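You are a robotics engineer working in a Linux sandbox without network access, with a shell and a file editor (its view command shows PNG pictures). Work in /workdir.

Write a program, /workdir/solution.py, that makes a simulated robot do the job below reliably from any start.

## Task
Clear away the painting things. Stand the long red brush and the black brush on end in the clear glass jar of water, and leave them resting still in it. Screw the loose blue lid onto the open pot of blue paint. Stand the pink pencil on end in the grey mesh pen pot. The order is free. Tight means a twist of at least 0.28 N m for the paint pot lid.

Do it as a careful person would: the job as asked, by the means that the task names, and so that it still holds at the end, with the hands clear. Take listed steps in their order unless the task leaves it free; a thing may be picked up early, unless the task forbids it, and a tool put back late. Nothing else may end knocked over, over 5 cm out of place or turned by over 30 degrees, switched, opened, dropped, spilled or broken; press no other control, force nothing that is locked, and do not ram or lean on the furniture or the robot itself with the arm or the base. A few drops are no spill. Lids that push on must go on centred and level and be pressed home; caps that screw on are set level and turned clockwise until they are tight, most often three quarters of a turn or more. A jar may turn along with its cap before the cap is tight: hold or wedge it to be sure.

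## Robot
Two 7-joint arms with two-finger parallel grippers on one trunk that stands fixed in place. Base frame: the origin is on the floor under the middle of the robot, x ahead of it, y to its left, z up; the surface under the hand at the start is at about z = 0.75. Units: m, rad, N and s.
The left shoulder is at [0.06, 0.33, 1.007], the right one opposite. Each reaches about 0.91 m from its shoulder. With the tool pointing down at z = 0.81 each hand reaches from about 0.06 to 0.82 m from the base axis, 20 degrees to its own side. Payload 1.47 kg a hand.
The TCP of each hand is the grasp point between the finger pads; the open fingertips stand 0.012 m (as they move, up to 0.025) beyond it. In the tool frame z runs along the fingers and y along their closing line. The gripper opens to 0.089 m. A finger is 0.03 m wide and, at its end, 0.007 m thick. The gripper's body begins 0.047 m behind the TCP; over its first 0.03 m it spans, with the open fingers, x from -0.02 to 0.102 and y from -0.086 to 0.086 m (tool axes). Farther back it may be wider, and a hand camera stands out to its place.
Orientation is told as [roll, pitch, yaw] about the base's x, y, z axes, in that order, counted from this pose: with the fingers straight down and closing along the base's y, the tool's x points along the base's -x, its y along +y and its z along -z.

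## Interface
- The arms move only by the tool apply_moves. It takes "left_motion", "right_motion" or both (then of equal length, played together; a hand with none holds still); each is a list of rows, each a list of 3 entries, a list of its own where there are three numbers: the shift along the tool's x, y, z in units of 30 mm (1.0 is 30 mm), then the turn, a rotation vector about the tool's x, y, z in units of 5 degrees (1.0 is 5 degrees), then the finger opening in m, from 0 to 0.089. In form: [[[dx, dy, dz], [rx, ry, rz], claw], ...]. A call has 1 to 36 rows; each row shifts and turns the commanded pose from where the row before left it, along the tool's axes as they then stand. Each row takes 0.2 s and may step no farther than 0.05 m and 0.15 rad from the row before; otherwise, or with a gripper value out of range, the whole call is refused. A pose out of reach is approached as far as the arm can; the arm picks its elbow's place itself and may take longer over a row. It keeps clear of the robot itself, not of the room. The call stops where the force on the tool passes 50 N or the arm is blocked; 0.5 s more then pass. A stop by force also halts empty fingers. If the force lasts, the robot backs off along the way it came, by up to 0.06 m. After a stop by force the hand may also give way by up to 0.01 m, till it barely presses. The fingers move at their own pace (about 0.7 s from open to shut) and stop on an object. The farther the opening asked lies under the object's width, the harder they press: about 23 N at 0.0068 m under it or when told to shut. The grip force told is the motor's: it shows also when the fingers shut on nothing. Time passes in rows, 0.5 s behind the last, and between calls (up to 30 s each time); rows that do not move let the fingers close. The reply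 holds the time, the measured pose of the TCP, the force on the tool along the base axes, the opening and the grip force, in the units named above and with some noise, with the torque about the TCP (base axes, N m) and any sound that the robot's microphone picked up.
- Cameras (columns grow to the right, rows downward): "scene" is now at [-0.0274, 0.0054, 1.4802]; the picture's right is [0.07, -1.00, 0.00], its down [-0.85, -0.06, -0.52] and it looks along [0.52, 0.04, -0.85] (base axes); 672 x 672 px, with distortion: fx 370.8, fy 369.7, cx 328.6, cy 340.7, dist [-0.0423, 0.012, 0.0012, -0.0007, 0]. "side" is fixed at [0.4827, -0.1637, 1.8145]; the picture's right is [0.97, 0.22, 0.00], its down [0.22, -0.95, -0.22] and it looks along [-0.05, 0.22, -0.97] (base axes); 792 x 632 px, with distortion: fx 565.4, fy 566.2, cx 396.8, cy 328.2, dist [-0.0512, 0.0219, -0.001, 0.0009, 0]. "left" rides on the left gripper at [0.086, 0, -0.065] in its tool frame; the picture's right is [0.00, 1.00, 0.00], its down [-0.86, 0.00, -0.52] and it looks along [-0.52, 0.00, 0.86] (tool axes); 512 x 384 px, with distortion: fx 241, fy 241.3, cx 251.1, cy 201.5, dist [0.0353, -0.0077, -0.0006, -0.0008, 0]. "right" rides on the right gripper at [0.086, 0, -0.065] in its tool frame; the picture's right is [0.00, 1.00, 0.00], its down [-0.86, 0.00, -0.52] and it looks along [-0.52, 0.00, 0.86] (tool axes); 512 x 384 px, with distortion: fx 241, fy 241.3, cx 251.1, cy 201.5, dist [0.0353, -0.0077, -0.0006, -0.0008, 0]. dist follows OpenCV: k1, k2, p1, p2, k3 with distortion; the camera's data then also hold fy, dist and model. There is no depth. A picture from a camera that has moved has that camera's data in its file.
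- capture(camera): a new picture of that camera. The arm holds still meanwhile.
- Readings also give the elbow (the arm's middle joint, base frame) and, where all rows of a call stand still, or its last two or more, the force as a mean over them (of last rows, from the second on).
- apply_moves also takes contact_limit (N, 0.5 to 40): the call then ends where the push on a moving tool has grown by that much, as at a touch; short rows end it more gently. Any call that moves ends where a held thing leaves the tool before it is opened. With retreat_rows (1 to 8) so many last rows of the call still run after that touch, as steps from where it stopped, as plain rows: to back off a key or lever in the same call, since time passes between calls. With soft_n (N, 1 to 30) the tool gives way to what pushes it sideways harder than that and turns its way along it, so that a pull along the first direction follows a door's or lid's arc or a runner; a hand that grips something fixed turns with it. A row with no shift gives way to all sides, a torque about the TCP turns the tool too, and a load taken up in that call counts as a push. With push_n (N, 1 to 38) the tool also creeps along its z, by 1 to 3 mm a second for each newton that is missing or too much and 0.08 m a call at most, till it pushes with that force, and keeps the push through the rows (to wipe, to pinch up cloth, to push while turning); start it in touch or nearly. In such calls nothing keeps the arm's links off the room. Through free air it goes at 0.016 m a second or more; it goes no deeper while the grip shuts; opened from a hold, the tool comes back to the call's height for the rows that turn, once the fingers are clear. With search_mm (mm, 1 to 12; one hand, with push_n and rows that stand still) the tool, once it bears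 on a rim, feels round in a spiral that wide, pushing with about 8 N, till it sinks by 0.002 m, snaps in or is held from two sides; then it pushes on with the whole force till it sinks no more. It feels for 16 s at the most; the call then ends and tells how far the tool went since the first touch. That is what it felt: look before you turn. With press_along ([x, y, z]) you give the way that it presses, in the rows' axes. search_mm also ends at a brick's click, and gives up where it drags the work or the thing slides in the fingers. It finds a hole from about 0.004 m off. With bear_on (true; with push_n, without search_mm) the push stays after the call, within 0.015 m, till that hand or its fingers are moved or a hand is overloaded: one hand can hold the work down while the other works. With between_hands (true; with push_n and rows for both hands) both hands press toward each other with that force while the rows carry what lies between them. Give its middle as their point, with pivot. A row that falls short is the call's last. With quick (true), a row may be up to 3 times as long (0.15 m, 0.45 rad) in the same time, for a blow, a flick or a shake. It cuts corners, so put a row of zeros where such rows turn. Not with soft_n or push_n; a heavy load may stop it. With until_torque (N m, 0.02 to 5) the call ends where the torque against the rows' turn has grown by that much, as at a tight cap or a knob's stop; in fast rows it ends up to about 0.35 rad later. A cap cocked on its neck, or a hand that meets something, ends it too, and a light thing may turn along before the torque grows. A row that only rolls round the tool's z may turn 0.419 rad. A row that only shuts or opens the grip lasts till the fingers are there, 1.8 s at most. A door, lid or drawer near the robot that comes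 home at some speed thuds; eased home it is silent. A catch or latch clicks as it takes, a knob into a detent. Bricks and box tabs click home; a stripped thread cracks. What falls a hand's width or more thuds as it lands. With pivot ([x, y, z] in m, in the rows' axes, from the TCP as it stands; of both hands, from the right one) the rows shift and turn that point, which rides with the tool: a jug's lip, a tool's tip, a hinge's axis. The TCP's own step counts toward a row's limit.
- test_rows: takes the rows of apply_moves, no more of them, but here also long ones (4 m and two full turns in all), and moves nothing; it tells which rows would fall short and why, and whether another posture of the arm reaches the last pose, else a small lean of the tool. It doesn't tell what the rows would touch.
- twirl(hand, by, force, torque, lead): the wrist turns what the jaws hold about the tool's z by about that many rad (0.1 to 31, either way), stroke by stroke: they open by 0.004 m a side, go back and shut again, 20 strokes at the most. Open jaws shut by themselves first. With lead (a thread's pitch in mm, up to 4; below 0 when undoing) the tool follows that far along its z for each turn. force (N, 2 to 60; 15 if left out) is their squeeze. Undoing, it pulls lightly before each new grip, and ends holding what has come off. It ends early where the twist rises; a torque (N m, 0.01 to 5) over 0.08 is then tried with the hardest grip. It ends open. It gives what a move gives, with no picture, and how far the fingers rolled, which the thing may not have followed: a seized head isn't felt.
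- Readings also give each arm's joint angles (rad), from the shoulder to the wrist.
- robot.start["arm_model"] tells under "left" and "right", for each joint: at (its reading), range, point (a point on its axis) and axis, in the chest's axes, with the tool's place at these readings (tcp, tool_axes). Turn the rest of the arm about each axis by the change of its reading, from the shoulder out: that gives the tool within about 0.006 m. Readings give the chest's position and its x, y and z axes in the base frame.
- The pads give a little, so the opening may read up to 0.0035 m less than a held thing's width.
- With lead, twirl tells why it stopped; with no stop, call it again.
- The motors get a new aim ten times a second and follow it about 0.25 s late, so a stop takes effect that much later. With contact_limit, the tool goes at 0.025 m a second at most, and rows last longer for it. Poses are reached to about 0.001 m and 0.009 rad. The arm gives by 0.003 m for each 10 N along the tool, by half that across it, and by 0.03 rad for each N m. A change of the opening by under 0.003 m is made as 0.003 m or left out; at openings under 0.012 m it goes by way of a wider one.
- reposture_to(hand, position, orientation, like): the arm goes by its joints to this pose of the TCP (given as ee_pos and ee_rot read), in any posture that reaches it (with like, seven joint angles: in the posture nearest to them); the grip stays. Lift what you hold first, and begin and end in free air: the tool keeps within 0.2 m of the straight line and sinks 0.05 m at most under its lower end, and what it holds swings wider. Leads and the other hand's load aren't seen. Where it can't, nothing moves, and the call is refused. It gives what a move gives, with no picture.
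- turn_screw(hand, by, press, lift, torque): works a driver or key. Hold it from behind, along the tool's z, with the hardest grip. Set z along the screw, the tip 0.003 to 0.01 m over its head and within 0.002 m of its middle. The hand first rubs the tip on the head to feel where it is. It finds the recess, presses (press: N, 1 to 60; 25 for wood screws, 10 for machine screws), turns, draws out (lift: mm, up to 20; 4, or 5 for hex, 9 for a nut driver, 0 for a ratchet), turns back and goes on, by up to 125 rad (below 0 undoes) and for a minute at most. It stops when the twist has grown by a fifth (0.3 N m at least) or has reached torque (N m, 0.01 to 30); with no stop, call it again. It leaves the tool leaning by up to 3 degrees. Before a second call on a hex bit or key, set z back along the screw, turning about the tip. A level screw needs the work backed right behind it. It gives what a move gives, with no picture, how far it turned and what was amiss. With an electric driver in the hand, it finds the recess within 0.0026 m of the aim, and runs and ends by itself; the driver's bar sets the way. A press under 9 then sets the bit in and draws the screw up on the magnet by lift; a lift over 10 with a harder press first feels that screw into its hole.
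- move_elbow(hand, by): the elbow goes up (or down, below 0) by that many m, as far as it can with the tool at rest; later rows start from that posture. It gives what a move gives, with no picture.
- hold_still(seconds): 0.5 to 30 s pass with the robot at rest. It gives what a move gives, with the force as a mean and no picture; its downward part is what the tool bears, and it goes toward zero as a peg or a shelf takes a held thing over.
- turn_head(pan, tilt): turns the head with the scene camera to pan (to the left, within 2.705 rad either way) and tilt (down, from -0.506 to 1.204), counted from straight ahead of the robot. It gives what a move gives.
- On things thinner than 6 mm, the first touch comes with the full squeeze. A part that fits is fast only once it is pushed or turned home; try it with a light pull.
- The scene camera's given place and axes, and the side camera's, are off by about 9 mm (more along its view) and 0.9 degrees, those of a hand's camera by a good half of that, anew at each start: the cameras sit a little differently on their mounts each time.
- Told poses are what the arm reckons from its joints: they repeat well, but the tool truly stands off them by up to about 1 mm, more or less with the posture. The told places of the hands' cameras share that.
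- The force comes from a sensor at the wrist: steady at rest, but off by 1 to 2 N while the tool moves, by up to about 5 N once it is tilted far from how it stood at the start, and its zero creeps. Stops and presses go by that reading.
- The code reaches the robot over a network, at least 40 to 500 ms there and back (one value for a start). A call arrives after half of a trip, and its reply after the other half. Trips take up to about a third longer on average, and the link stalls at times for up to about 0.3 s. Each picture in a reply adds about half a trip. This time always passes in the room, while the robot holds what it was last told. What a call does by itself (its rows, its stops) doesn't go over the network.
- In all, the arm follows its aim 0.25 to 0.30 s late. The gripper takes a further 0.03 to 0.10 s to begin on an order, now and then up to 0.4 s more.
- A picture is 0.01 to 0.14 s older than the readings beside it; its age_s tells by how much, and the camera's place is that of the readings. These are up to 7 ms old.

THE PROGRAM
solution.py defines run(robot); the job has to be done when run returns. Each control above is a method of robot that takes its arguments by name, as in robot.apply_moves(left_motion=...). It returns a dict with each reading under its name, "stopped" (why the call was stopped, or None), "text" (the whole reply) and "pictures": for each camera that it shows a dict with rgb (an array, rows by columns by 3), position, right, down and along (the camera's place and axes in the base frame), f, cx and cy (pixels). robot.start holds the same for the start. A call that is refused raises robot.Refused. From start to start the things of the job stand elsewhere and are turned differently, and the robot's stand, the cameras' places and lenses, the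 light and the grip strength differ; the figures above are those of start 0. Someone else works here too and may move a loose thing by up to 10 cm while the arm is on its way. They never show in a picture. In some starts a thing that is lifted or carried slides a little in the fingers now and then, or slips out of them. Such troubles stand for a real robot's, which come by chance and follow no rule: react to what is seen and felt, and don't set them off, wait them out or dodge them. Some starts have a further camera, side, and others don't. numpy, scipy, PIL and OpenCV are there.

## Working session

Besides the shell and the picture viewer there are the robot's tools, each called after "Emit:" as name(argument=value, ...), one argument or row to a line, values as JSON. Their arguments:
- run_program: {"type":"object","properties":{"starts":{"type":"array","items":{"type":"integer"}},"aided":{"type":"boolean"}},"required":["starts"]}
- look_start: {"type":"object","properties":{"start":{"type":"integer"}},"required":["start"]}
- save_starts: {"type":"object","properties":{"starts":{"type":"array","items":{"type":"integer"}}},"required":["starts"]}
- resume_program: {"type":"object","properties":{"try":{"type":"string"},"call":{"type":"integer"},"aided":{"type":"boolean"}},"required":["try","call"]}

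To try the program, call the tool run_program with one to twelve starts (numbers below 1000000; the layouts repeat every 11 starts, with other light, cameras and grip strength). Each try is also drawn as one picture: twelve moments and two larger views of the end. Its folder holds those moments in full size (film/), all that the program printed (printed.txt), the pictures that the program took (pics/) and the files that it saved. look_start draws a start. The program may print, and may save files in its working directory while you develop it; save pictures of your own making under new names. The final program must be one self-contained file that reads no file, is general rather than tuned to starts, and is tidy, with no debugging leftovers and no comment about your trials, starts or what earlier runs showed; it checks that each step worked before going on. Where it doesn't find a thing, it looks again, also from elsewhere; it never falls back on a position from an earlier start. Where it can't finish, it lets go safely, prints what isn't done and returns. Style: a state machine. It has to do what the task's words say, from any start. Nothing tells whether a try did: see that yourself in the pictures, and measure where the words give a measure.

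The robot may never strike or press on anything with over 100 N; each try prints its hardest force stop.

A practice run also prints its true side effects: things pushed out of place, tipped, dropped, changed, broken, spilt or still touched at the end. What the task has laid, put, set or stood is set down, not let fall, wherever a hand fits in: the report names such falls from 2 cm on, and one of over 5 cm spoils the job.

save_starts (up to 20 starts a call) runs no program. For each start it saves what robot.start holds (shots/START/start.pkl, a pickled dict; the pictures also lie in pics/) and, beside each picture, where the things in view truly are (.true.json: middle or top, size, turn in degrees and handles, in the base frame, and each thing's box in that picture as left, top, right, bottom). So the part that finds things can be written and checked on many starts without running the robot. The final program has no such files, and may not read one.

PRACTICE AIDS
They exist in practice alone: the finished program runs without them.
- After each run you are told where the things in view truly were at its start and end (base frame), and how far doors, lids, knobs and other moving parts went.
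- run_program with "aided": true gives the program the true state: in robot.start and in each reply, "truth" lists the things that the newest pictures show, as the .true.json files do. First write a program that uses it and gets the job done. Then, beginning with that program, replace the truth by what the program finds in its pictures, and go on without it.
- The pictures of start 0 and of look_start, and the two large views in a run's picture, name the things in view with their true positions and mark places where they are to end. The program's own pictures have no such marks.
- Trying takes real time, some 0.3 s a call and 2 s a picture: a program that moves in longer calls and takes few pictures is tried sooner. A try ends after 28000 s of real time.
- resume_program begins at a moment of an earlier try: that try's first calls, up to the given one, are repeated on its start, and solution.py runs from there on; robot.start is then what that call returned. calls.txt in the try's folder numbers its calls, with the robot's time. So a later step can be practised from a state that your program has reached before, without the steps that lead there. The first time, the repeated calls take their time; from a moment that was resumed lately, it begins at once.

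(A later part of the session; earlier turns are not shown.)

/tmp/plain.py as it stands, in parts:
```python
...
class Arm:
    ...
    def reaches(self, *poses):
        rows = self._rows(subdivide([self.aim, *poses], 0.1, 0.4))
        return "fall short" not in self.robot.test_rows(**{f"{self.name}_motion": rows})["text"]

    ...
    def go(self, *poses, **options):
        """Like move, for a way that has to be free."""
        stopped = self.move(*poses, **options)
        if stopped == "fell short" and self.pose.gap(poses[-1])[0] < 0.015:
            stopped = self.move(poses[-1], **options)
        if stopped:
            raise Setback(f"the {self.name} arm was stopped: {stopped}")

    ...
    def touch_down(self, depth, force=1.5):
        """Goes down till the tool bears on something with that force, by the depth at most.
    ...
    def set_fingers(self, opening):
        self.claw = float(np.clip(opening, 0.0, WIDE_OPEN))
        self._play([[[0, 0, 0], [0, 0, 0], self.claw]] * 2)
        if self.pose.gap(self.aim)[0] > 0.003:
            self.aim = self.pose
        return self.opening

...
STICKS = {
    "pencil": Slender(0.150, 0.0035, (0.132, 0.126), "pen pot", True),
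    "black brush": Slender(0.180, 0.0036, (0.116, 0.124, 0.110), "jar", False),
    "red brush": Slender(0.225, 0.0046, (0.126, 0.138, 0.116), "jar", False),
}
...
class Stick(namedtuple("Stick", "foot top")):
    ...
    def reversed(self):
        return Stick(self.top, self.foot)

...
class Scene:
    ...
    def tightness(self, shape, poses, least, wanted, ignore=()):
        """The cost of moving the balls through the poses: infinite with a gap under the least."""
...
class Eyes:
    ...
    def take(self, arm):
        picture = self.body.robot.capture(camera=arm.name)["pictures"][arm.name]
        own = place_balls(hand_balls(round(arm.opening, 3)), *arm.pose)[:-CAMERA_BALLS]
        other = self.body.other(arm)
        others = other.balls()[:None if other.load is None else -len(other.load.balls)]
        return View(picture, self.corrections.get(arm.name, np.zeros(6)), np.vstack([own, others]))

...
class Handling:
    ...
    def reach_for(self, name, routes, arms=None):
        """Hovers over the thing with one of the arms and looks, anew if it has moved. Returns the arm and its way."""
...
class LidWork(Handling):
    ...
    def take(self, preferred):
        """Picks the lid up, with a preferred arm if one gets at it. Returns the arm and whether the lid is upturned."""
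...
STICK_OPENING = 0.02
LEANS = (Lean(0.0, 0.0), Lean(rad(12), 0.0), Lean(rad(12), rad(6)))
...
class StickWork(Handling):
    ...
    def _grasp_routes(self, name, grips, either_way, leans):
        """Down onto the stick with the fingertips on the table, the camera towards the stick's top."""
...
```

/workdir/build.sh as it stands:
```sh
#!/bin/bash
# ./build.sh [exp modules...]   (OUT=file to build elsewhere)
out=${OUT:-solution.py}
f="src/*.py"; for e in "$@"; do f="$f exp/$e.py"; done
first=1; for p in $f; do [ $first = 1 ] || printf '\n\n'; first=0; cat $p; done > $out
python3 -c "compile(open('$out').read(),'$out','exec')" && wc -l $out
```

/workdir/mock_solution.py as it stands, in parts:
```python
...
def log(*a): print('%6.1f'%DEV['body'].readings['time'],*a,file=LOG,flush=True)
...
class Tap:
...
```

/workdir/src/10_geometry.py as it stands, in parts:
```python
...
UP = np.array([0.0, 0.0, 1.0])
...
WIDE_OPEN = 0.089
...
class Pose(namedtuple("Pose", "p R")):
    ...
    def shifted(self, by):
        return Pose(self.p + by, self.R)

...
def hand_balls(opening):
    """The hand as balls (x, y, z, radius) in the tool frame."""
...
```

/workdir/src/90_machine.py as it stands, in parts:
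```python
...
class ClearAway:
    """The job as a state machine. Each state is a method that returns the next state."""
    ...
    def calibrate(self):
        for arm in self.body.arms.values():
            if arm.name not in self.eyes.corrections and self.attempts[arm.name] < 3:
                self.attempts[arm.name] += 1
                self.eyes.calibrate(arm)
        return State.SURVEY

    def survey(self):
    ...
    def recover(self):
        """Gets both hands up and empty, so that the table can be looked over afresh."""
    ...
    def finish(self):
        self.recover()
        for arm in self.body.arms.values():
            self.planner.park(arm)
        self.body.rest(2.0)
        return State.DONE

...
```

View /workdir/v/a.png

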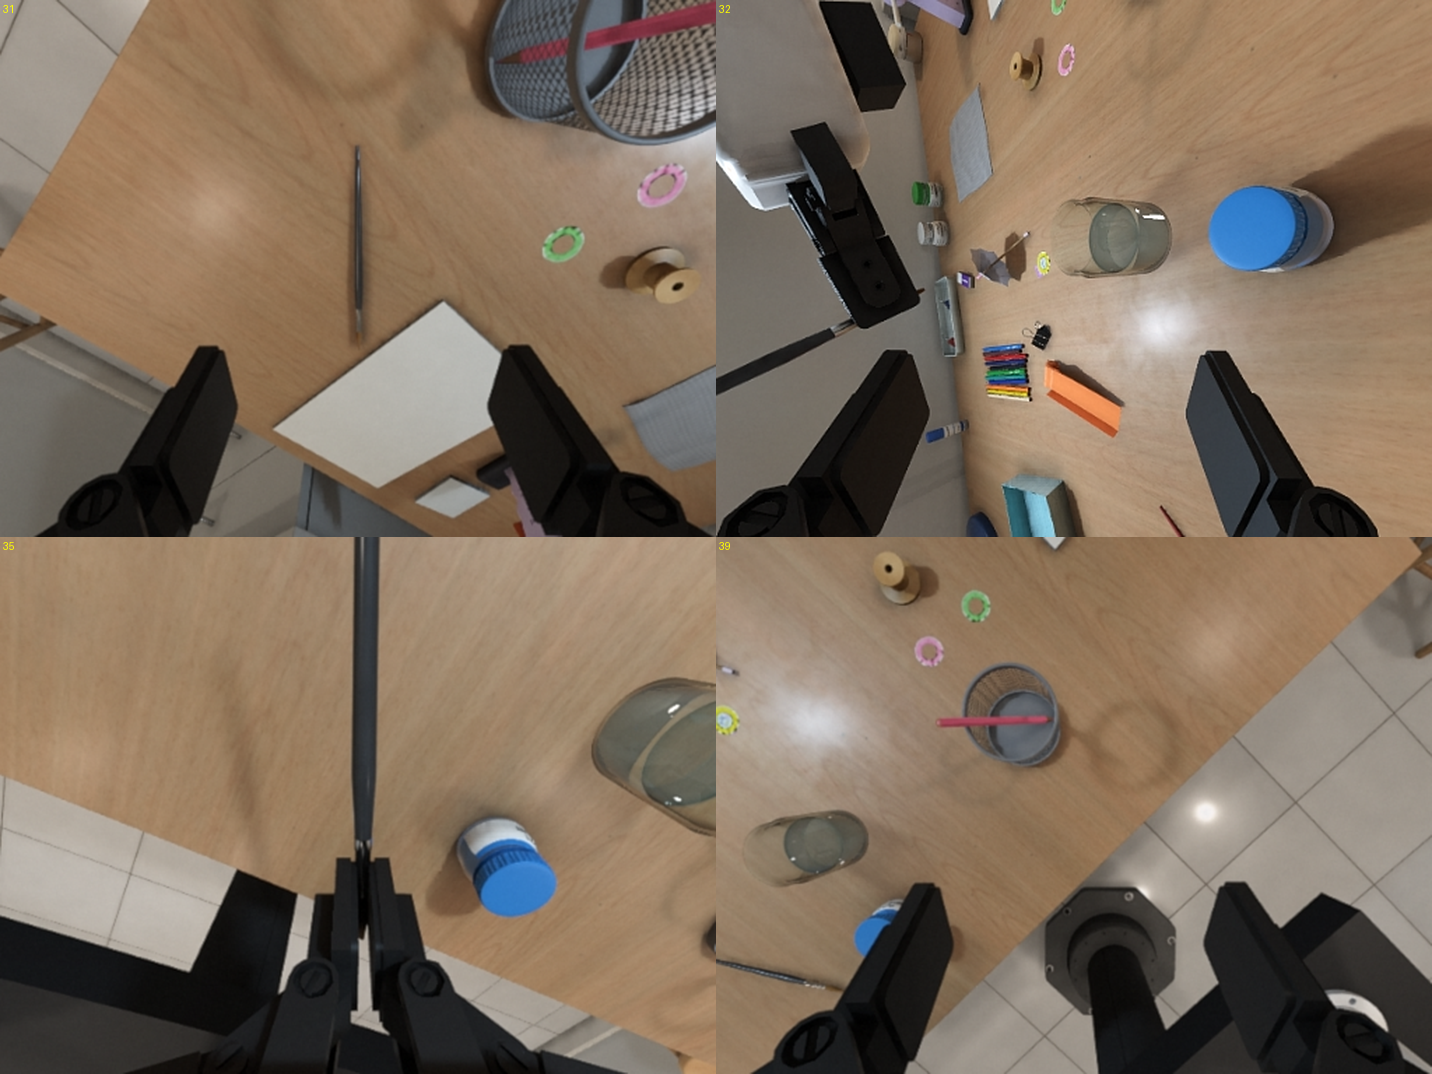

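```bash
cd /workdir && cat exp/inject.py exp/trace.py sub.py sumry.sh; grep -n "class Stick" -A32 src/*.py | cut -d- -f3- | head -70; grep -n "^STICKS" -B3 -A6 src/*.py
```

```text
# ---- dev: own fault injection for the sticks; the fault is chosen by the layout
FAULTS=['swing30','swing60','swing85','over0','over25','over40','mouth','lean','shift','swing95','over30']
JOBS.pop('lid')
MOST_ATTEMPTS=4
ONCE=set()
def once(x):
    if x in ONCE: return False
    ONCE.add(x); return True
def fault(name): return FAULTS[(DEV['pick']+4*list(STICKS).index(name))%len(FAULTS)]
def drop(arm,f): print('inject',arm.load.name,f); arm.release(0.02); raise Setback('injected '+f)
_travel=Planner.travel
def travel(self,plan,*a):
    arm=plan.arm
    if arm.load and DEV['state']=='stand_stick' and fault(arm.load.name).startswith('swing') and ('s',arm.load.name) not in ONCE:
        sw=arm.swing; goal=plan.postures[0]
        def swing(posture,pose=None,halvings=2):
            if posture is goal or np.allclose(posture,goal):
                if once(('s',arm.load.name)):
                    f=fault(arm.load.name); sw(arm.posture+(goal-arm.posture)*int(f[5:])/100); drop(arm,f)
            return sw(posture,pose,halvings)
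        arm.swing=swing
        try: return _travel(self,plan,*a)
        finally: del arm.swing
    return _travel(self,plan,*a)
Planner.travel=travel
_ins=StickWork._insert
def ins(self,arm,route):
    f=fault(arm.load.name)
    if f[:4] in('over','mout') and once(('i',arm.load.name)):
        if f=='mouth': arm.go(route.poses[1])
        else: arm.go(arm.aim.shifted(int(f[4:])*1e-3*arm.aim.R[:,1]))
        drop(arm,f)
    return _ins(self,arm,route)
StickWork._insert=ins
_st=StickWork.take
def st(self,name):
    global LEANS
    f=fault(name)
    if f in('lean','shift') and once(('t',name)):
        print('inject',name,f)
        if f=='lean': LEANS=KEEP[2:]
        return None
    LEANS=KEEP
    return _st(self,name)
KEEP=LEANS
StickWork.take=st
_sv=ClearAway.survey
def sv(self):
    r=_sv(self)
    if 'pick' not in DEV:
        pots=[(.642,.085),(.555,-.061),(.435,-.009),(.68,.031),(.462,.041),(.529,-.029),(.375,.041),(.392,.093),(.483,.069),(.639,.13),(.689,.089)]
        DEV['pick']=int(np.linalg.norm(np.array(pots)-self.scene.rounds['open pot'],axis=1).argmin())
    return r
ClearAway.survey=sv

# ---- dev: logging and saving of views
import pickle, time, builtins, traceback
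np.set_printoptions(precision=4, suppress=True, linewidth=160)
NAMES={'art brush':'red brush','paste brush':'black brush','coloured pencil':'pencil','rinsing jar':'jar','pen pot':'pen pot','paint pot':'pot','paint pot lid':'lid'}
LOG=open('log.txt','w'); DEV={'n':0,'state':'','body':None}
def log(*a): print('%6.1f'%DEV['body'].readings['time'],*a,file=LOG,flush=True)
def truths(rep):
    return {NAMES[t['name']]:t for t in rep.get('truth',[]) if t['name'] in NAMES and not (t['name']=='coloured pencil' and t['centre'][0]>0.85)}
class Tap:
    def __init__(s,r): s.r=r; s.last=None; s.calls=0
    def __getattr__(s,k):
        v=getattr(s.r,k)
        if k in('start','Refused'): return v
        def f(**kw):
            s.calls+=1
            try: rep=v(**kw)
            except s.r.Refused as e: log('   refused',k,str(e)[:200]); raise
            if k=='capture': s.last=rep
            if rep.get('stopped') and 'as much as was asked' not in rep['stopped']: log('   stopped',k,s.calls,rep['stopped'][:160])
            if k=='test_rows' and 'fall short' in rep['text']: log('   short',rep['text'][:200])
            for l in rep.get('text','').split('\n'):
                if 'sound' in l.lower() or 'heard' in l.lower(): log('   sound',s.calls,l[:160])
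            return rep
        return f
_vi=View.__init__
def vinit(self,picture,correction,robot_balls): _vi(self,picture,correction,robot_balls); self.robot_balls=robot_balls
View.__init__=vinit
_take=Eyes.take
def take(self,arm):
    v=_take(self,arm); rep=self.body.robot.last; v.truth=truths(rep); v.n=DEV['n']; DEV['n']+=1
    caller=traceback.extract_stack(limit=2)[0].name
    d=dict(picture=rep['pictures'][arm.name],truth=v.truth,all=rep.get('truth'),hand=arm.name,state=DEV['state'],caller=caller,balls=v.robot_balls,correction=self.corrections.get(arm.name),
        arms={a.name:dict(p=a.pose.p,R=a.pose.R,opening=a.opening,load=a.load and (a.load.name,np.array(a.load.place))) for a in self.body.arms.values()},
        rounds=dict(self.scene.rounds),sticks={k:np.array(s) for k,s in self.scene.sticks.items()},job=DEV.get('job'))
    pickle.dump(d,open('v%03d.pkl'%v.n,'wb')); log('   view',v.n,arm.name,caller,'call',self.body.robot.calls)
    return v
Eyes.take=take
def wrap_state(name):
    f=getattr(ClearAway,name)
    def g(self):
        DEV['state']=name; DEV['job']=self.job; log(name.upper(),self.job,'call',self.robot.calls,'cpu %.0f'%time.process_time())
        try: return f(self)
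        except Exception as e: log('!!',repr(e)); raise
    setattr(ClearAway,name,g)
for s in State:
    if s.name!='DONE': wrap_state(s.name.lower())
_begin=Planner.try_to_begin
def begin(self,plans):
    st=traceback.extract_stack(limit=3); what=st[1].name if st[1].name!='begin' else st[0].name
    try: p=_begin(self,plans)
    except Setback: log('   cut',what); raise
    if p is None:
        log('   noplan',what,len(plans),[round(float(self.room(q.arm,q.postures[:1])[0]),3) for q in plans[:6]],plans and self.room(plans[0].arm,plans[0].arm.posture[None]))
    elif what not in('_try_to_park','look_down'): log('   plan',what,p.arm.name,'n',len(plans),'rank',[id(q) for q in plans].index(id(p)),'cost %.2f route %.2f'%(p.cost,p.route.cost),np.array(p.route.detail) if p.route.detail is not None and what!='turn_over' else p.route.poses[0].p)
    return p
Planner.try_to_begin=begin
def mm(x): return np.round(1e3*np.asarray(x),1)
def wrap(name,tell):
    f=globals()[name]
    def g(*a,**k):
        r=f(*a,**k); t=tell(r,*a,**k)
        if t: log('      ',name,t)
        return r
    globals()[name]=g
def t_lid(r,view,guess,face):
    t=view.truth.get('lid'); p=view.truth.get('pot')
    return 'none' if r is None else 'z %.1f tilt %.1f from guess %s'%(1e3*(r.centre[2]-TABLE),np.degrees(r.tilt),mm(r.centre-guess))+(' err %s lid-pot true %s'%(mm(r.centre-t['centre']-0.006*UP),mm(np.subtract(t['centre'],p['centre'])[:2])) if t and p else '')
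wrap('fit_lid',t_lid)
def t_held(r,view,name,tool,guess,flipped):
    t=view.truth.get(name)
    return 'none' if r is None else '%.2f foot-guess %s'%(r.score,mm(r.place.foot-guess.foot))+(' err %s'%mm(r.place.middle-tool.local(t['centre'])) if t else '')
wrap('find_held',t_held)
def t_stand(r,views,name,xy):
    if DEV['state']!='check_stick': return
    t=views[0].truth.get(name) or views[-1].truth.get(name)
    return 'none' if r is None else '%.2f %s'%(r.score,[round(float(standing_match([v],name,r.place.foot[None],r.place.direction[None])[0]),2) for v in views])+(' err %s'%mm(r.place.middle-t['centre']) if t else '')
wrap('find_standing',t_stand)
wrap('fit_mount',lambda r,*a: 'none' if r is None else '%s %s'%(mm(r[:3]),np.round(np.degrees(r[3:]),2)))
def tell(sc): return ' '.join('%s %s'%(n,np.round(x,3)) for n,x in sc.rounds.items())+' | '+' '.join('%s %s%s'%(n,np.round(s.middle[:2],3),'UP' if s.stands else '') for n,s in sc.sticks.items())
_survey=Eyes.survey
def survey(self): _survey(self); log('   scene',tell(self.scene))
Eyes.survey=survey
_refresh=Eyes.refresh
def refresh(self,view,needed=None):
    a=dict(self.scene.rounds); b=dict(self.scene.sticks); r=_refresh(self,view,needed)
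    o=['%s %s'%(n,mm(x-a[n])) for n,x in self.scene.rounds.items() if n==needed or np.linalg.norm(x-a[n])>.008]+['%s %s'%(n,mm(s.foot-b[n].foot)) for n,s in self.scene.sticks.items() if n==needed or np.linalg.norm(s.foot-b[n].foot)>.012]
    log('       refresh',needed,r,*o); return r
Eyes.refresh=refresh
_td=Arm.touch_down
def td(self,depth,force=1.5):
    c=self.robot.calls; z=self.pose.p[2]; r=_td(self,depth,force); log('       touch','sank',mm(z-self.pose.p[2]),'calls',self.robot.calls-c,'F',self.read('contact_force'),'at',None if r is None else mm(r)[:2]); return r
Arm.touch_down=td
def run(robot):
    m=ClearAway(Tap(robot)); DEV['body']=m.body; DEV['m']=m; m.run(); log('END cpu %.0f'%time.process_time())
_wa=Arm.wrench_about
def wa(self,point):
    r=_wa(self,point)
    if DEV['state']=='tighten': DEV.setdefault('tw',[]).append(r[1,2])
    return r
Arm.wrench_about=wa
_tt=LidWork._turn_till_tight
def tt(self,*a):
    DEV['tw']=[]
    try: return _tt(self,*a)
    finally: log('       twist',len(DEV['tw'])//2,'turner',np.round(DEV['tw'][::2][-12:],2),'holder',np.round(DEV['tw'][1::2][-12:],2))
LidWork._turn_till_tight=tt
def sub(p,a,b):
    p='/workdir/src/'+p; s=open(p).read(); assert s.count(a)==1,(p,s.count(a),a); open(p,'w').write(s.replace(a,b))
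def between(p,a,b,new):
    p='/workdir/src/'+p; s=open(p).read(); i=s.index(a); j=s.index(b,i) if b else len(s); open(p,'w').write(s[:i]+new+s[j:])
#!/bin/bash
# ./sumry.sh TRY : setbacks and retries of each start
for d in runs/$1_start*; do echo "== $d seats $(grep -c 'refresh open pot' $d/log.txt) looks $(grep -c 'plan look_across' $d/log.txt) surveys $(grep -c '^ *[0-9.]* SURVEY' $d/log.txt) $(grep END $d/log.txt)"; grep -E '!!|sound|noplan|none|refused|SHIFT' $d/log.txt | cut -c1-170; done
src/30_scene.py:21:class Stick(namedtuple("Stick", "foot top")):
    """A brush or pencil by its two ends. The foot of a brush is the tip of its bristles."""

    @property
    def direction(self):
        return unit(self.top - self.foot)

    @property
    def middle(self):
        return (self.foot + self.top) / 2

    def point(self, from_foot):
        return self.foot + np.multiply.outer(from_foot, self.direction)

    @property
    def stands(self):
        return self.direction[2] > 0.6

    def reversed(self):
        return Stick(self.top, self.foot)

    def balls(self, radius):
        return np.array(ball_chain(self.foot, self.top, radius, 30))


def cylinder_distance(points, xy, radius, top):
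    outward = np.hypot(points[..., 0] - xy[0], points[..., 1] - xy[1]) - radius
    upward = points[..., 2] - top
    return np.hypot(np.maximum(outward, 0), np.maximum(upward, 0)) + np.minimum(np.maximum(outward, upward), 0)


class Scene:
    """The things of the job as last seen, and everything else that the arms must keep off."""

src/80_sticks.py:8:class StickWork(Handling):
    """Picks the pencil and the brushes off the table and stands them in their vessels."""
    flipped = False

    def _grasp_routes(self, name, grips, either_way, leans):
        """Down onto the stick with the fingertips on the table, the camera towards the stick's top."""
        stick, hand, routes = self.scene.sticks[name], hand_balls(STICK_OPENING), []
        for (rank, grip), flipped, lean in itertools.product(enumerate(grips), (False, True)[:1 + either_way], leans):
            way = stick.reversed() if flipped else stick
            grasp = Pose(way.point(grip), tool_axes(-UP, way.direction)).leaned(lean.down)
            grasp = grasp.backed(fingertip(STICK_OPENING))
            grasp = grasp.shifted((TABLE - lowest(place_balls(hand, *grasp))) * UP)
            raised = grasp.leaned(lean.up)
            poses = [raised.shifted(0.15 * UP + 0.02 * way.direction), raised.shifted(0.11 * UP), grasp]
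            cost = self.scene.tightness(hand, poses, 0.003, 0.015, ("table", name))
            routes.append(Route(cost + 0.2 * rank + 2 * lean.up + 20 * lean.down, poses, (grip, flipped, *lean)))
        return routes

    def take(self, name):
        """Picks the stick up by its handle. Returns the arm, or None if no hand gets at the handle."""
        kind = STICKS[name]
        return self._pick(name, lambda: self._grasp_routes(name, kind.grips, kind.either_end, LEANS[:2]))

    def shift(self, name):
        """Moves the stick, held wherever there is room, to where its handle can be taken."""
        length = STICKS[name].length
        grips = sorted(np.arange(0.02, length - 0.015, 0.015), key=lambda grip: abs(grip - length / 2))
        arm = self._pick(name, lambda: self._grasp_routes(name, grips, True, LEANS))
        if arm is None:
            raise Setback(f"no hand gets at the {name}")
        self.lay_down(arm)

    def _pick(self, name, routes):
src/30_scene.py-9-    "lid": Round(0.024, 0.012, 0.0, 0.0),
src/30_scene.py-10-}
src/30_scene.py-11-Slender = namedtuple("Slender", "length radius grips vessel either_end")
src/30_scene.py:12:STICKS = {
src/30_scene.py-13-    "pencil": Slender(0.150, 0.0035, (0.132, 0.126), "pen pot", True),
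src/30_scene.py-14-    "black brush": Slender(0.180, 0.0036, (0.116, 0.124, 0.110), "jar", False),
src/30_scene.py-15-    "red brush": Slender(0.225, 0.0046, (0.126, 0.138, 0.116), "jar", False),
src/30_scene.py-16-}
src/30_scene.py-17-CLUTTER_HEIGHT = 0.035
src/30_scene.py-18-NEAR_EDGE = 0.46
```

```bash
cd /workdir && cat src/40_view.py src/20_robot.py
```

```text
# ----------------------------------------------------------------------------- pictures

Sighting = namedtuple("Sighting", "score place")
Tint = namedtuple("Tint", "mask image")
COARSE = 4
# A shade tells how much lighter, bluer and pinker than the wood something is; so much it varies on one thing.
SHADE_SPREAD = np.array([0.3, 0.13, 0.08])
GLARE = np.array([0.6, 0.45, 0.0]) / SHADE_SPREAD
SHADOW = np.array([-0.8, -0.15, 0.0]) / SHADE_SPREAD


class View:
    """A picture from a hand's camera, its colours told relative to the wood of the table."""

    def __init__(self, picture, correction, robot_balls):
        self.focal = np.array([picture["f"], picture.get("fy", picture["f"])])
        self.centre = np.array([picture["cx"], picture["cy"]])
        self.distortion = np.array(picture.get("dist", np.zeros(5)), float)
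        axes = np.column_stack([picture["right"], picture["down"], picture["along"]])
        self.told = Pose(np.array(picture["position"]), Rotation.from_matrix(axes).as_matrix())
        self.camera = corrected(self.told, correction)
        colour = cv2.GaussianBlur(np.asarray(picture["rgb"], np.float32), (0, 0), 0.6)
        self.size = np.array(colour.shape[1::-1])
        self.grid = np.moveaxis(np.mgrid[:self.size[1]:COARSE, :self.size[0]:COARSE][::-1], 0, -1) + COARSE // 2
        self.robot_depth = ball_depth(self.camera.p, self.rays(self.grid), robot_balls)
        logs = np.log(colour + 8.0)
        red, green, blue = np.moveaxis(logs - self._wood(logs), 2, 0)
        shades = np.dstack([(red + green + blue) / 3, blue - red, 0.55 * red - green + 0.45 * blue])
        self.shades = (shades / SHADE_SPREAD).astype(np.float32)
        light, cool, rosy = np.moveaxis(cv2.GaussianBlur(shades, (0, 0), 0.9), 2, 0)
        blueness = (colour[..., 2] - colour[..., 0]) / 100
        self.saturation = 100 * blueness / (colour[..., 2] + colour[..., 0] + 16)
        self.shaded_paint = (0.45 * colour[..., 2] - colour[..., 0]) / 60
        self.tints = {
            "paint": Tint((cool > 0.72) | (blueness > 0.45), blueness),
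            "grey": Tint((np.abs(cool - 0.5) < 0.25) & (np.abs(rosy) < 0.05), cool / 0.3),
            "water": Tint((np.abs(cool - 0.35) < 0.3) & (rosy < -0.008), (cool - 10 * rosy - 0.2 * light) / 0.4),
        }

    def _wood(self, logs):
        spots, logs = self.on_level(self.grid, 0.0), logs[COARSE // 2::COARSE, COARSE // 2::COARSE]
        table = (np.abs(spots[..., 0] - 0.65) < 0.2) & (np.abs(spots[..., 1]) < 0.6) & np.isinf(self.robot_depth)
        brown = table & (logs[..., 0] - logs[..., 2] > 0.2)
        logs = logs[brown] if brown.sum() > 100 else logs.reshape(-1, 3)
        return np.median(logs - logs[:, 1:2], axis=0) + np.median(logs[:, 1])

    def _bent(self, flat):
        x, y = flat[..., 0], flat[..., 1]
        k1, k2, p1, p2, k3 = self.distortion
        r2 = x * x + y * y
        radial = 1 + r2 * (k1 + r2 * (k2 + r2 * k3))
        return np.stack([x * radial + 2 * p1 * x * y + p2 * (r2 + 2 * x * x),
                         y * radial + p1 * (r2 + 2 * y * y) + 2 * p2 * x * y], axis=-1)

    def rays(self, pixels):
        flat = bent = (pixels - self.centre) / self.focal
        for _ in range(5):
            flat = flat + bent - self._bent(flat)
        return unit(np.concatenate([flat, np.ones_like(flat[..., :1])], axis=-1)) @ self.camera.R.T

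    def on_level(self, pixels, height):
        """Where the pixels' rays meet the level at that height over the table."""
        rays = self.rays(pixels)
        return self.camera.p + rays * (TABLE + height - self.camera.p[2]) / np.minimum(rays[..., 2:], -1e-3)

    def project(self, points):
        local = self.camera.local(points)
        flat = np.clip(local[..., :2] / np.maximum(local[..., 2:], 1e-3), -1.6, 1.6)
        return self._bent(flat) * self.focal + self.centre

    def shows(self, points, pixels):
        """Whether the points, at these pixels, lie in the picture and in front of the robot."""
        inside = np.clip(pixels, 2, self.size - 3)
        cells = (inside / COARSE).astype(int)
        return np.all(inside == pixels, axis=-1) & (
            np.linalg.norm(points - self.camera.p, axis=-1) < self.robot_depth[cells[..., 1], cells[..., 0]])

    def spots(self, mask, height):
        """The places over the table, at that height, where the mask is set."""
        chosen = sample(mask, self.grid).astype(bool) & np.isinf(self.robot_depth)
        spots = self.on_level(self.grid, height)[chosen]
        return spots[on_table(spots)]


def glaring(shade):
    return shade + 0.25 * (GLARE - shade)


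def on_table(points):
    return (np.abs(points[..., 0] - 0.58) < 0.25) & (np.abs(points[..., 1]) < 0.68)


def corrected(camera, correction):
    """The camera shifted and turned from its told place to where it truly sits."""
    return Pose(camera.world(correction[:3]), camera.R @ rotation(correction[3:]))


def sample(image, pixels):
    """The image between its pixels."""
    count = pixels.size // 2
    places = np.resize(pixels.astype(np.float32), (count // 1000 + 1, 1000, 2))
    values = cv2.remap(image.astype(np.float32, copy=False), places, None, cv2.INTER_LINEAR, None, cv2.BORDER_REPLICATE)
    return values.reshape(-1, *image.shape[2:])[:count].reshape(pixels.shape[:-1] + image.shape[2:])


def ball_depth(eye, rays, balls):
    """How far each ray goes till it meets one of the balls."""
    centres = balls[:, :3] - eye
    along = rays @ centres.T
    hit = (np.sum(centres ** 2, axis=1) - along ** 2 < (balls[:, 3] + 0.002) ** 2) & (along > 0)
    return np.where(hit, along, np.inf).min(axis=-1, initial=np.inf)


def unseen(tool, points, balls):
    """Which of the points the camera of a hand at that pose would miss, past the picture's edge or behind a ball."""
    camera = Pose(tool.world(CAMERA_PLACE), tool.R @ CAMERA_AXES)
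    local = camera.local(points)
    return (np.any(np.abs(local[:, :2]) > local[:, 2:] * (0.95, 0.7), axis=1)
            | (ball_depth(camera.p, unit(points - camera.p), balls) < np.linalg.norm(local, axis=1)))


def viewpoint(target, distance, elevation, azimuth, roll):
    """The tool pose from which the camera has the target a little above its picture's middle."""
    along = -(math.cos(elevation) * heading(azimuth) + math.sin(elevation) * UP)
    camera = tool_axes(along, heading(azimuth + math.pi / 2)) @ rotation([0, 0, roll]) @ rotation([rad(-7), 0, 0])
    R = camera @ CAMERA_AXES.T
    return Pose(target - distance * along - R @ CAMERA_PLACE, R)
# ------------------------------------------------------------------------------- motion


class Setback(Exception):
    """A step did not go as planned; the state machine looks again and goes on from there."""


Load = namedtuple("Load", "name place balls")


class Arm:
    """Commands one arm and keeps its commanded pose, its finger opening and its load."""

    def __init__(self, body, name):
        start = body.readings
        self.body, self.robot, self.name = body, body.robot, name
        chest = Pose(np.array(start["chest position"]), np.array(start["chest axes"]).T)
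        self.kinematics = Kinematics(start["arm_model"][name], chest)
        self.side = np.sign(self.kinematics.shoulder[1])
        self.aim = self.pose
        self.claw = WIDE_OPEN
        self.load = None

    def read(self, key):
        return np.array(self.body.readings[f"{self.name}_{key}"])

    @property
    def pose(self):
        turn = Rotation.from_euler("xyz", self.read("ee_rot")).as_matrix()
        return Pose(self.read("ee_pos"), turn @ TOOL_DOWN)

    @property
    def posture(self):
        return self.read("joint angles")

    @property
    def opening(self):
        return float(self.read("opening"))

    def shape(self, opening=None):
        """The hand and what it holds, as balls in the tool frame."""
        hand = hand_balls(round(self.opening if opening is None else opening, 3))
        return hand if self.load is None else np.vstack([hand, self.load.balls])

    def holds(self):
        """Whether something stands between the fingers and keeps them from closing."""
        return self.opening > self.claw + 0.003

    def balls(self):
        """The whole arm as it stands, as balls in the base frame."""
        points, axes, _, _ = self.kinematics.forward(self.posture[None])
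        return np.vstack([Kinematics.link_balls(points, axes)[0], place_balls(self.shape(), *self.pose)])

    def wrench_about(self, point):
        """The force on the tool and its torque about the point, as two rows."""
        force = self.read("contact_force")
        return np.array([force, self.read("ft_torque") + np.cross(self.pose.p - point, force)])

    def weight(self):
        """The downward force on the tool, at rest."""
        self.body.rest(3.0)
        return -self.read("contact_force")[2]

    def _rows(self, path):
        return [[(a.local(b.p) / 0.03).tolist(), (rotation_vector(a.R.T @ b.R) / rad(5)).tolist(), self.claw]
                for a, b in zip(path, path[1:])]

    def _play(self, rows, **options):
        return self.body.note(self.robot.apply_moves(**{f"{self.name}_motion": rows}, **options))

    def reaches(self, *poses):
        rows = self._rows(subdivide([self.aim, *poses], 0.1, 0.4))
        return "fall short" not in self.robot.test_rows(**{f"{self.name}_motion": rows})["text"]

    def move(self, *poses, step=0.035, turn=0.13, **options):
        """Goes through the poses in straight lines. Returns why it stopped early, or None."""
        path = subdivide([self.aim, *poses], step, turn)
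        for first in range(0, len(path) - 1, 36):
            part = path[first:first + 37]
            stopped = self._play(self._rows(part), **options)["stopped"]
            distance, angle = self.pose.gap(part[-1])
            on_course = distance < 0.004 and angle < 0.05
            self.aim = part[-1] if on_course and not stopped and "push_n" not in options else self.pose
            if stopped:
                return stopped
            if not on_course and "push_n" not in options:
                return "fell short"
        return None

    def go(self, *poses, **options):
        """Like move, for a way that has to be free."""
        stopped = self.move(*poses, **options)
        if stopped == "fell short" and self.pose.gap(poses[-1])[0] < 0.015:
            stopped = self.move(poses[-1], **options)
        if stopped:
            raise Setback(f"the {self.name} arm was stopped: {stopped}")

    def settle(self, pose):
        """Goes to the pose and takes out what the arm is left short of it."""
        self.go(pose)
        for _ in range(3):
            error = pose.p - self.pose.p
            if np.linalg.norm(error[:2]) < 0.0002:
                break
            self.go(self.aim.shifted(error))

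    def feel(self, *poses, step=0.002, force=2.0):
        """Goes slowly through the poses. Returns whether it touched something on the way."""
        return self.move(*poses, step=step, contact_limit=force) not in (None, "fell short")

    def touch_down(self, depth, force=1.5):
        """Goes down till the tool bears on something with that force, by the depth at most.

        Returns where the push acts, as a level shift from the TCP, or None if nothing is met."""
        start = self.aim
        self.go(*[start] * 3)
        unloaded = self.wrench_about(self.pose.p)
        self.feel(start.shifted(-depth * UP), step=0.0012)
        for z in np.arange(self.aim.p[2] - 0.0006, start.p[2] - depth, -0.0006):
            self.go(*[Pose(np.append(start.p[:2], z), start.R)] * 3)
            push, torque = self.wrench_about(self.pose.p) - unloaded
            if push[2] > force:
                return np.cross(UP, torque) / push[2]
        return None

    def set_fingers(self, opening):
        self.claw = float(np.clip(opening, 0.0, WIDE_OPEN))
        self._play([[[0, 0, 0], [0, 0, 0], self.claw]] * 2)
        if self.pose.gap(self.aim)[0] > 0.003:
            self.aim = self.pose
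        return self.opening

    def release(self, opening):
        self.load = None
        self.set_fingers(opening)

    def swing(self, posture, pose=None, halvings=2):
        """Goes by its joints to the posture, in parts if need be. Returns False if the robot refuses."""
        if pose is None:
            _, _, p, R = self.kinematics.forward(posture[None])
            pose = Pose(p[0], R[0])
        angles = Rotation.from_matrix(pose.R @ TOOL_DOWN).as_euler("xyz")
        try:
            reply = self.robot.reposture_to(hand=self.name, position=pose.p.tolist(),
                                            orientation=angles.tolist(), like=posture.tolist())
        except self.robot.Refused:
            return (halvings > 0 and self.swing((self.posture + posture) / 2, None, halvings - 1)
                    and self.swing(posture, pose, halvings - 1))
        self.body.note(reply)
        distance, angle = self.pose.gap(pose)
        self.aim = pose if distance < 0.003 and angle < 0.03 else self.pose
        if reply["stopped"]:
            raise Setback(f"the {self.name} arm was stopped: {reply['stopped']}")
        return True


class Body:
    """The robot: its two arms and its newest readings."""

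    def __init__(self, robot):
        self.robot, self.readings = robot, robot.start
        self.arms = {name: Arm(self, name) for name in HANDS}

    def note(self, reply):
        self.readings = reply
        return reply

    def other(self, arm):
        return self.arms[OTHER[arm.name]]

    def rest(self, seconds=0.5):
        self.note(self.robot.hold_still(seconds=seconds))
```

```bash
cd /workdir && cp -r src src_024 && cat > exp/along.py <<'E'
# ---- dev: own-camera pictures of sticks gripped at known lengthwise offsets
import random
def run(robot):
    m=ClearAway(Tap(robot)); DEV['body']=m.body; DEV['m']=m
    m.calibrate(); m.survey(); w=m.sticks; out=[]
    for name in STICKS:
        kind=STICKS[name]
        for k in range(4):
            try:
                arm,route=w.reach_for(name,lambda: w._grasp_routes(name,kind.grips,kind.either_end,LEANS[:2]))
                if arm is None: continue
                grip,flipped=route.detail[:2]
                stick=m.scene.sticks[name]; way=stick.reversed() if flipped else stick
                _,above,grasp=route.poses
                for _ in range(30):
                    by=0.0 if k==0 else random.uniform(0.0,kind.length-grip) if k==1 else random.uniform(-0.04,0.0) if k==2 else random.uniform(0.02-grip,-0.03)
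                    a,g=above.shifted(by*way.direction),grasp.shifted(by*way.direction)
                    if m.scene.tightness(hand_balls(STICK_OPENING),[a,g],0.003,0.015,('table',name))<math.inf and arm.reaches(a,g): break
                else: continue
                arm.set_fingers(STICK_OPENING); arm.go(a,g.shifted(0.014*UP)); arm.touch_down(0.02); o=arm.set_fingers(0.0)
                v=m.eyes.take(arm)
                out.append(dict(n=v.n,name=name,by=by,flipped=flipped,opening=o,way=np.array(way)))
                pickle.dump(out,open('along.pkl','wb'))
                arm.set_fingers(STICK_OPENING); arm.go(a); arm.set_fingers(WIDE_OPEN)
            except Setback as e:
                log('!!',e); m.recover(); m.survey()
    m.finish()
E
./build.sh trace along
```

```text
2257 solution.py
```

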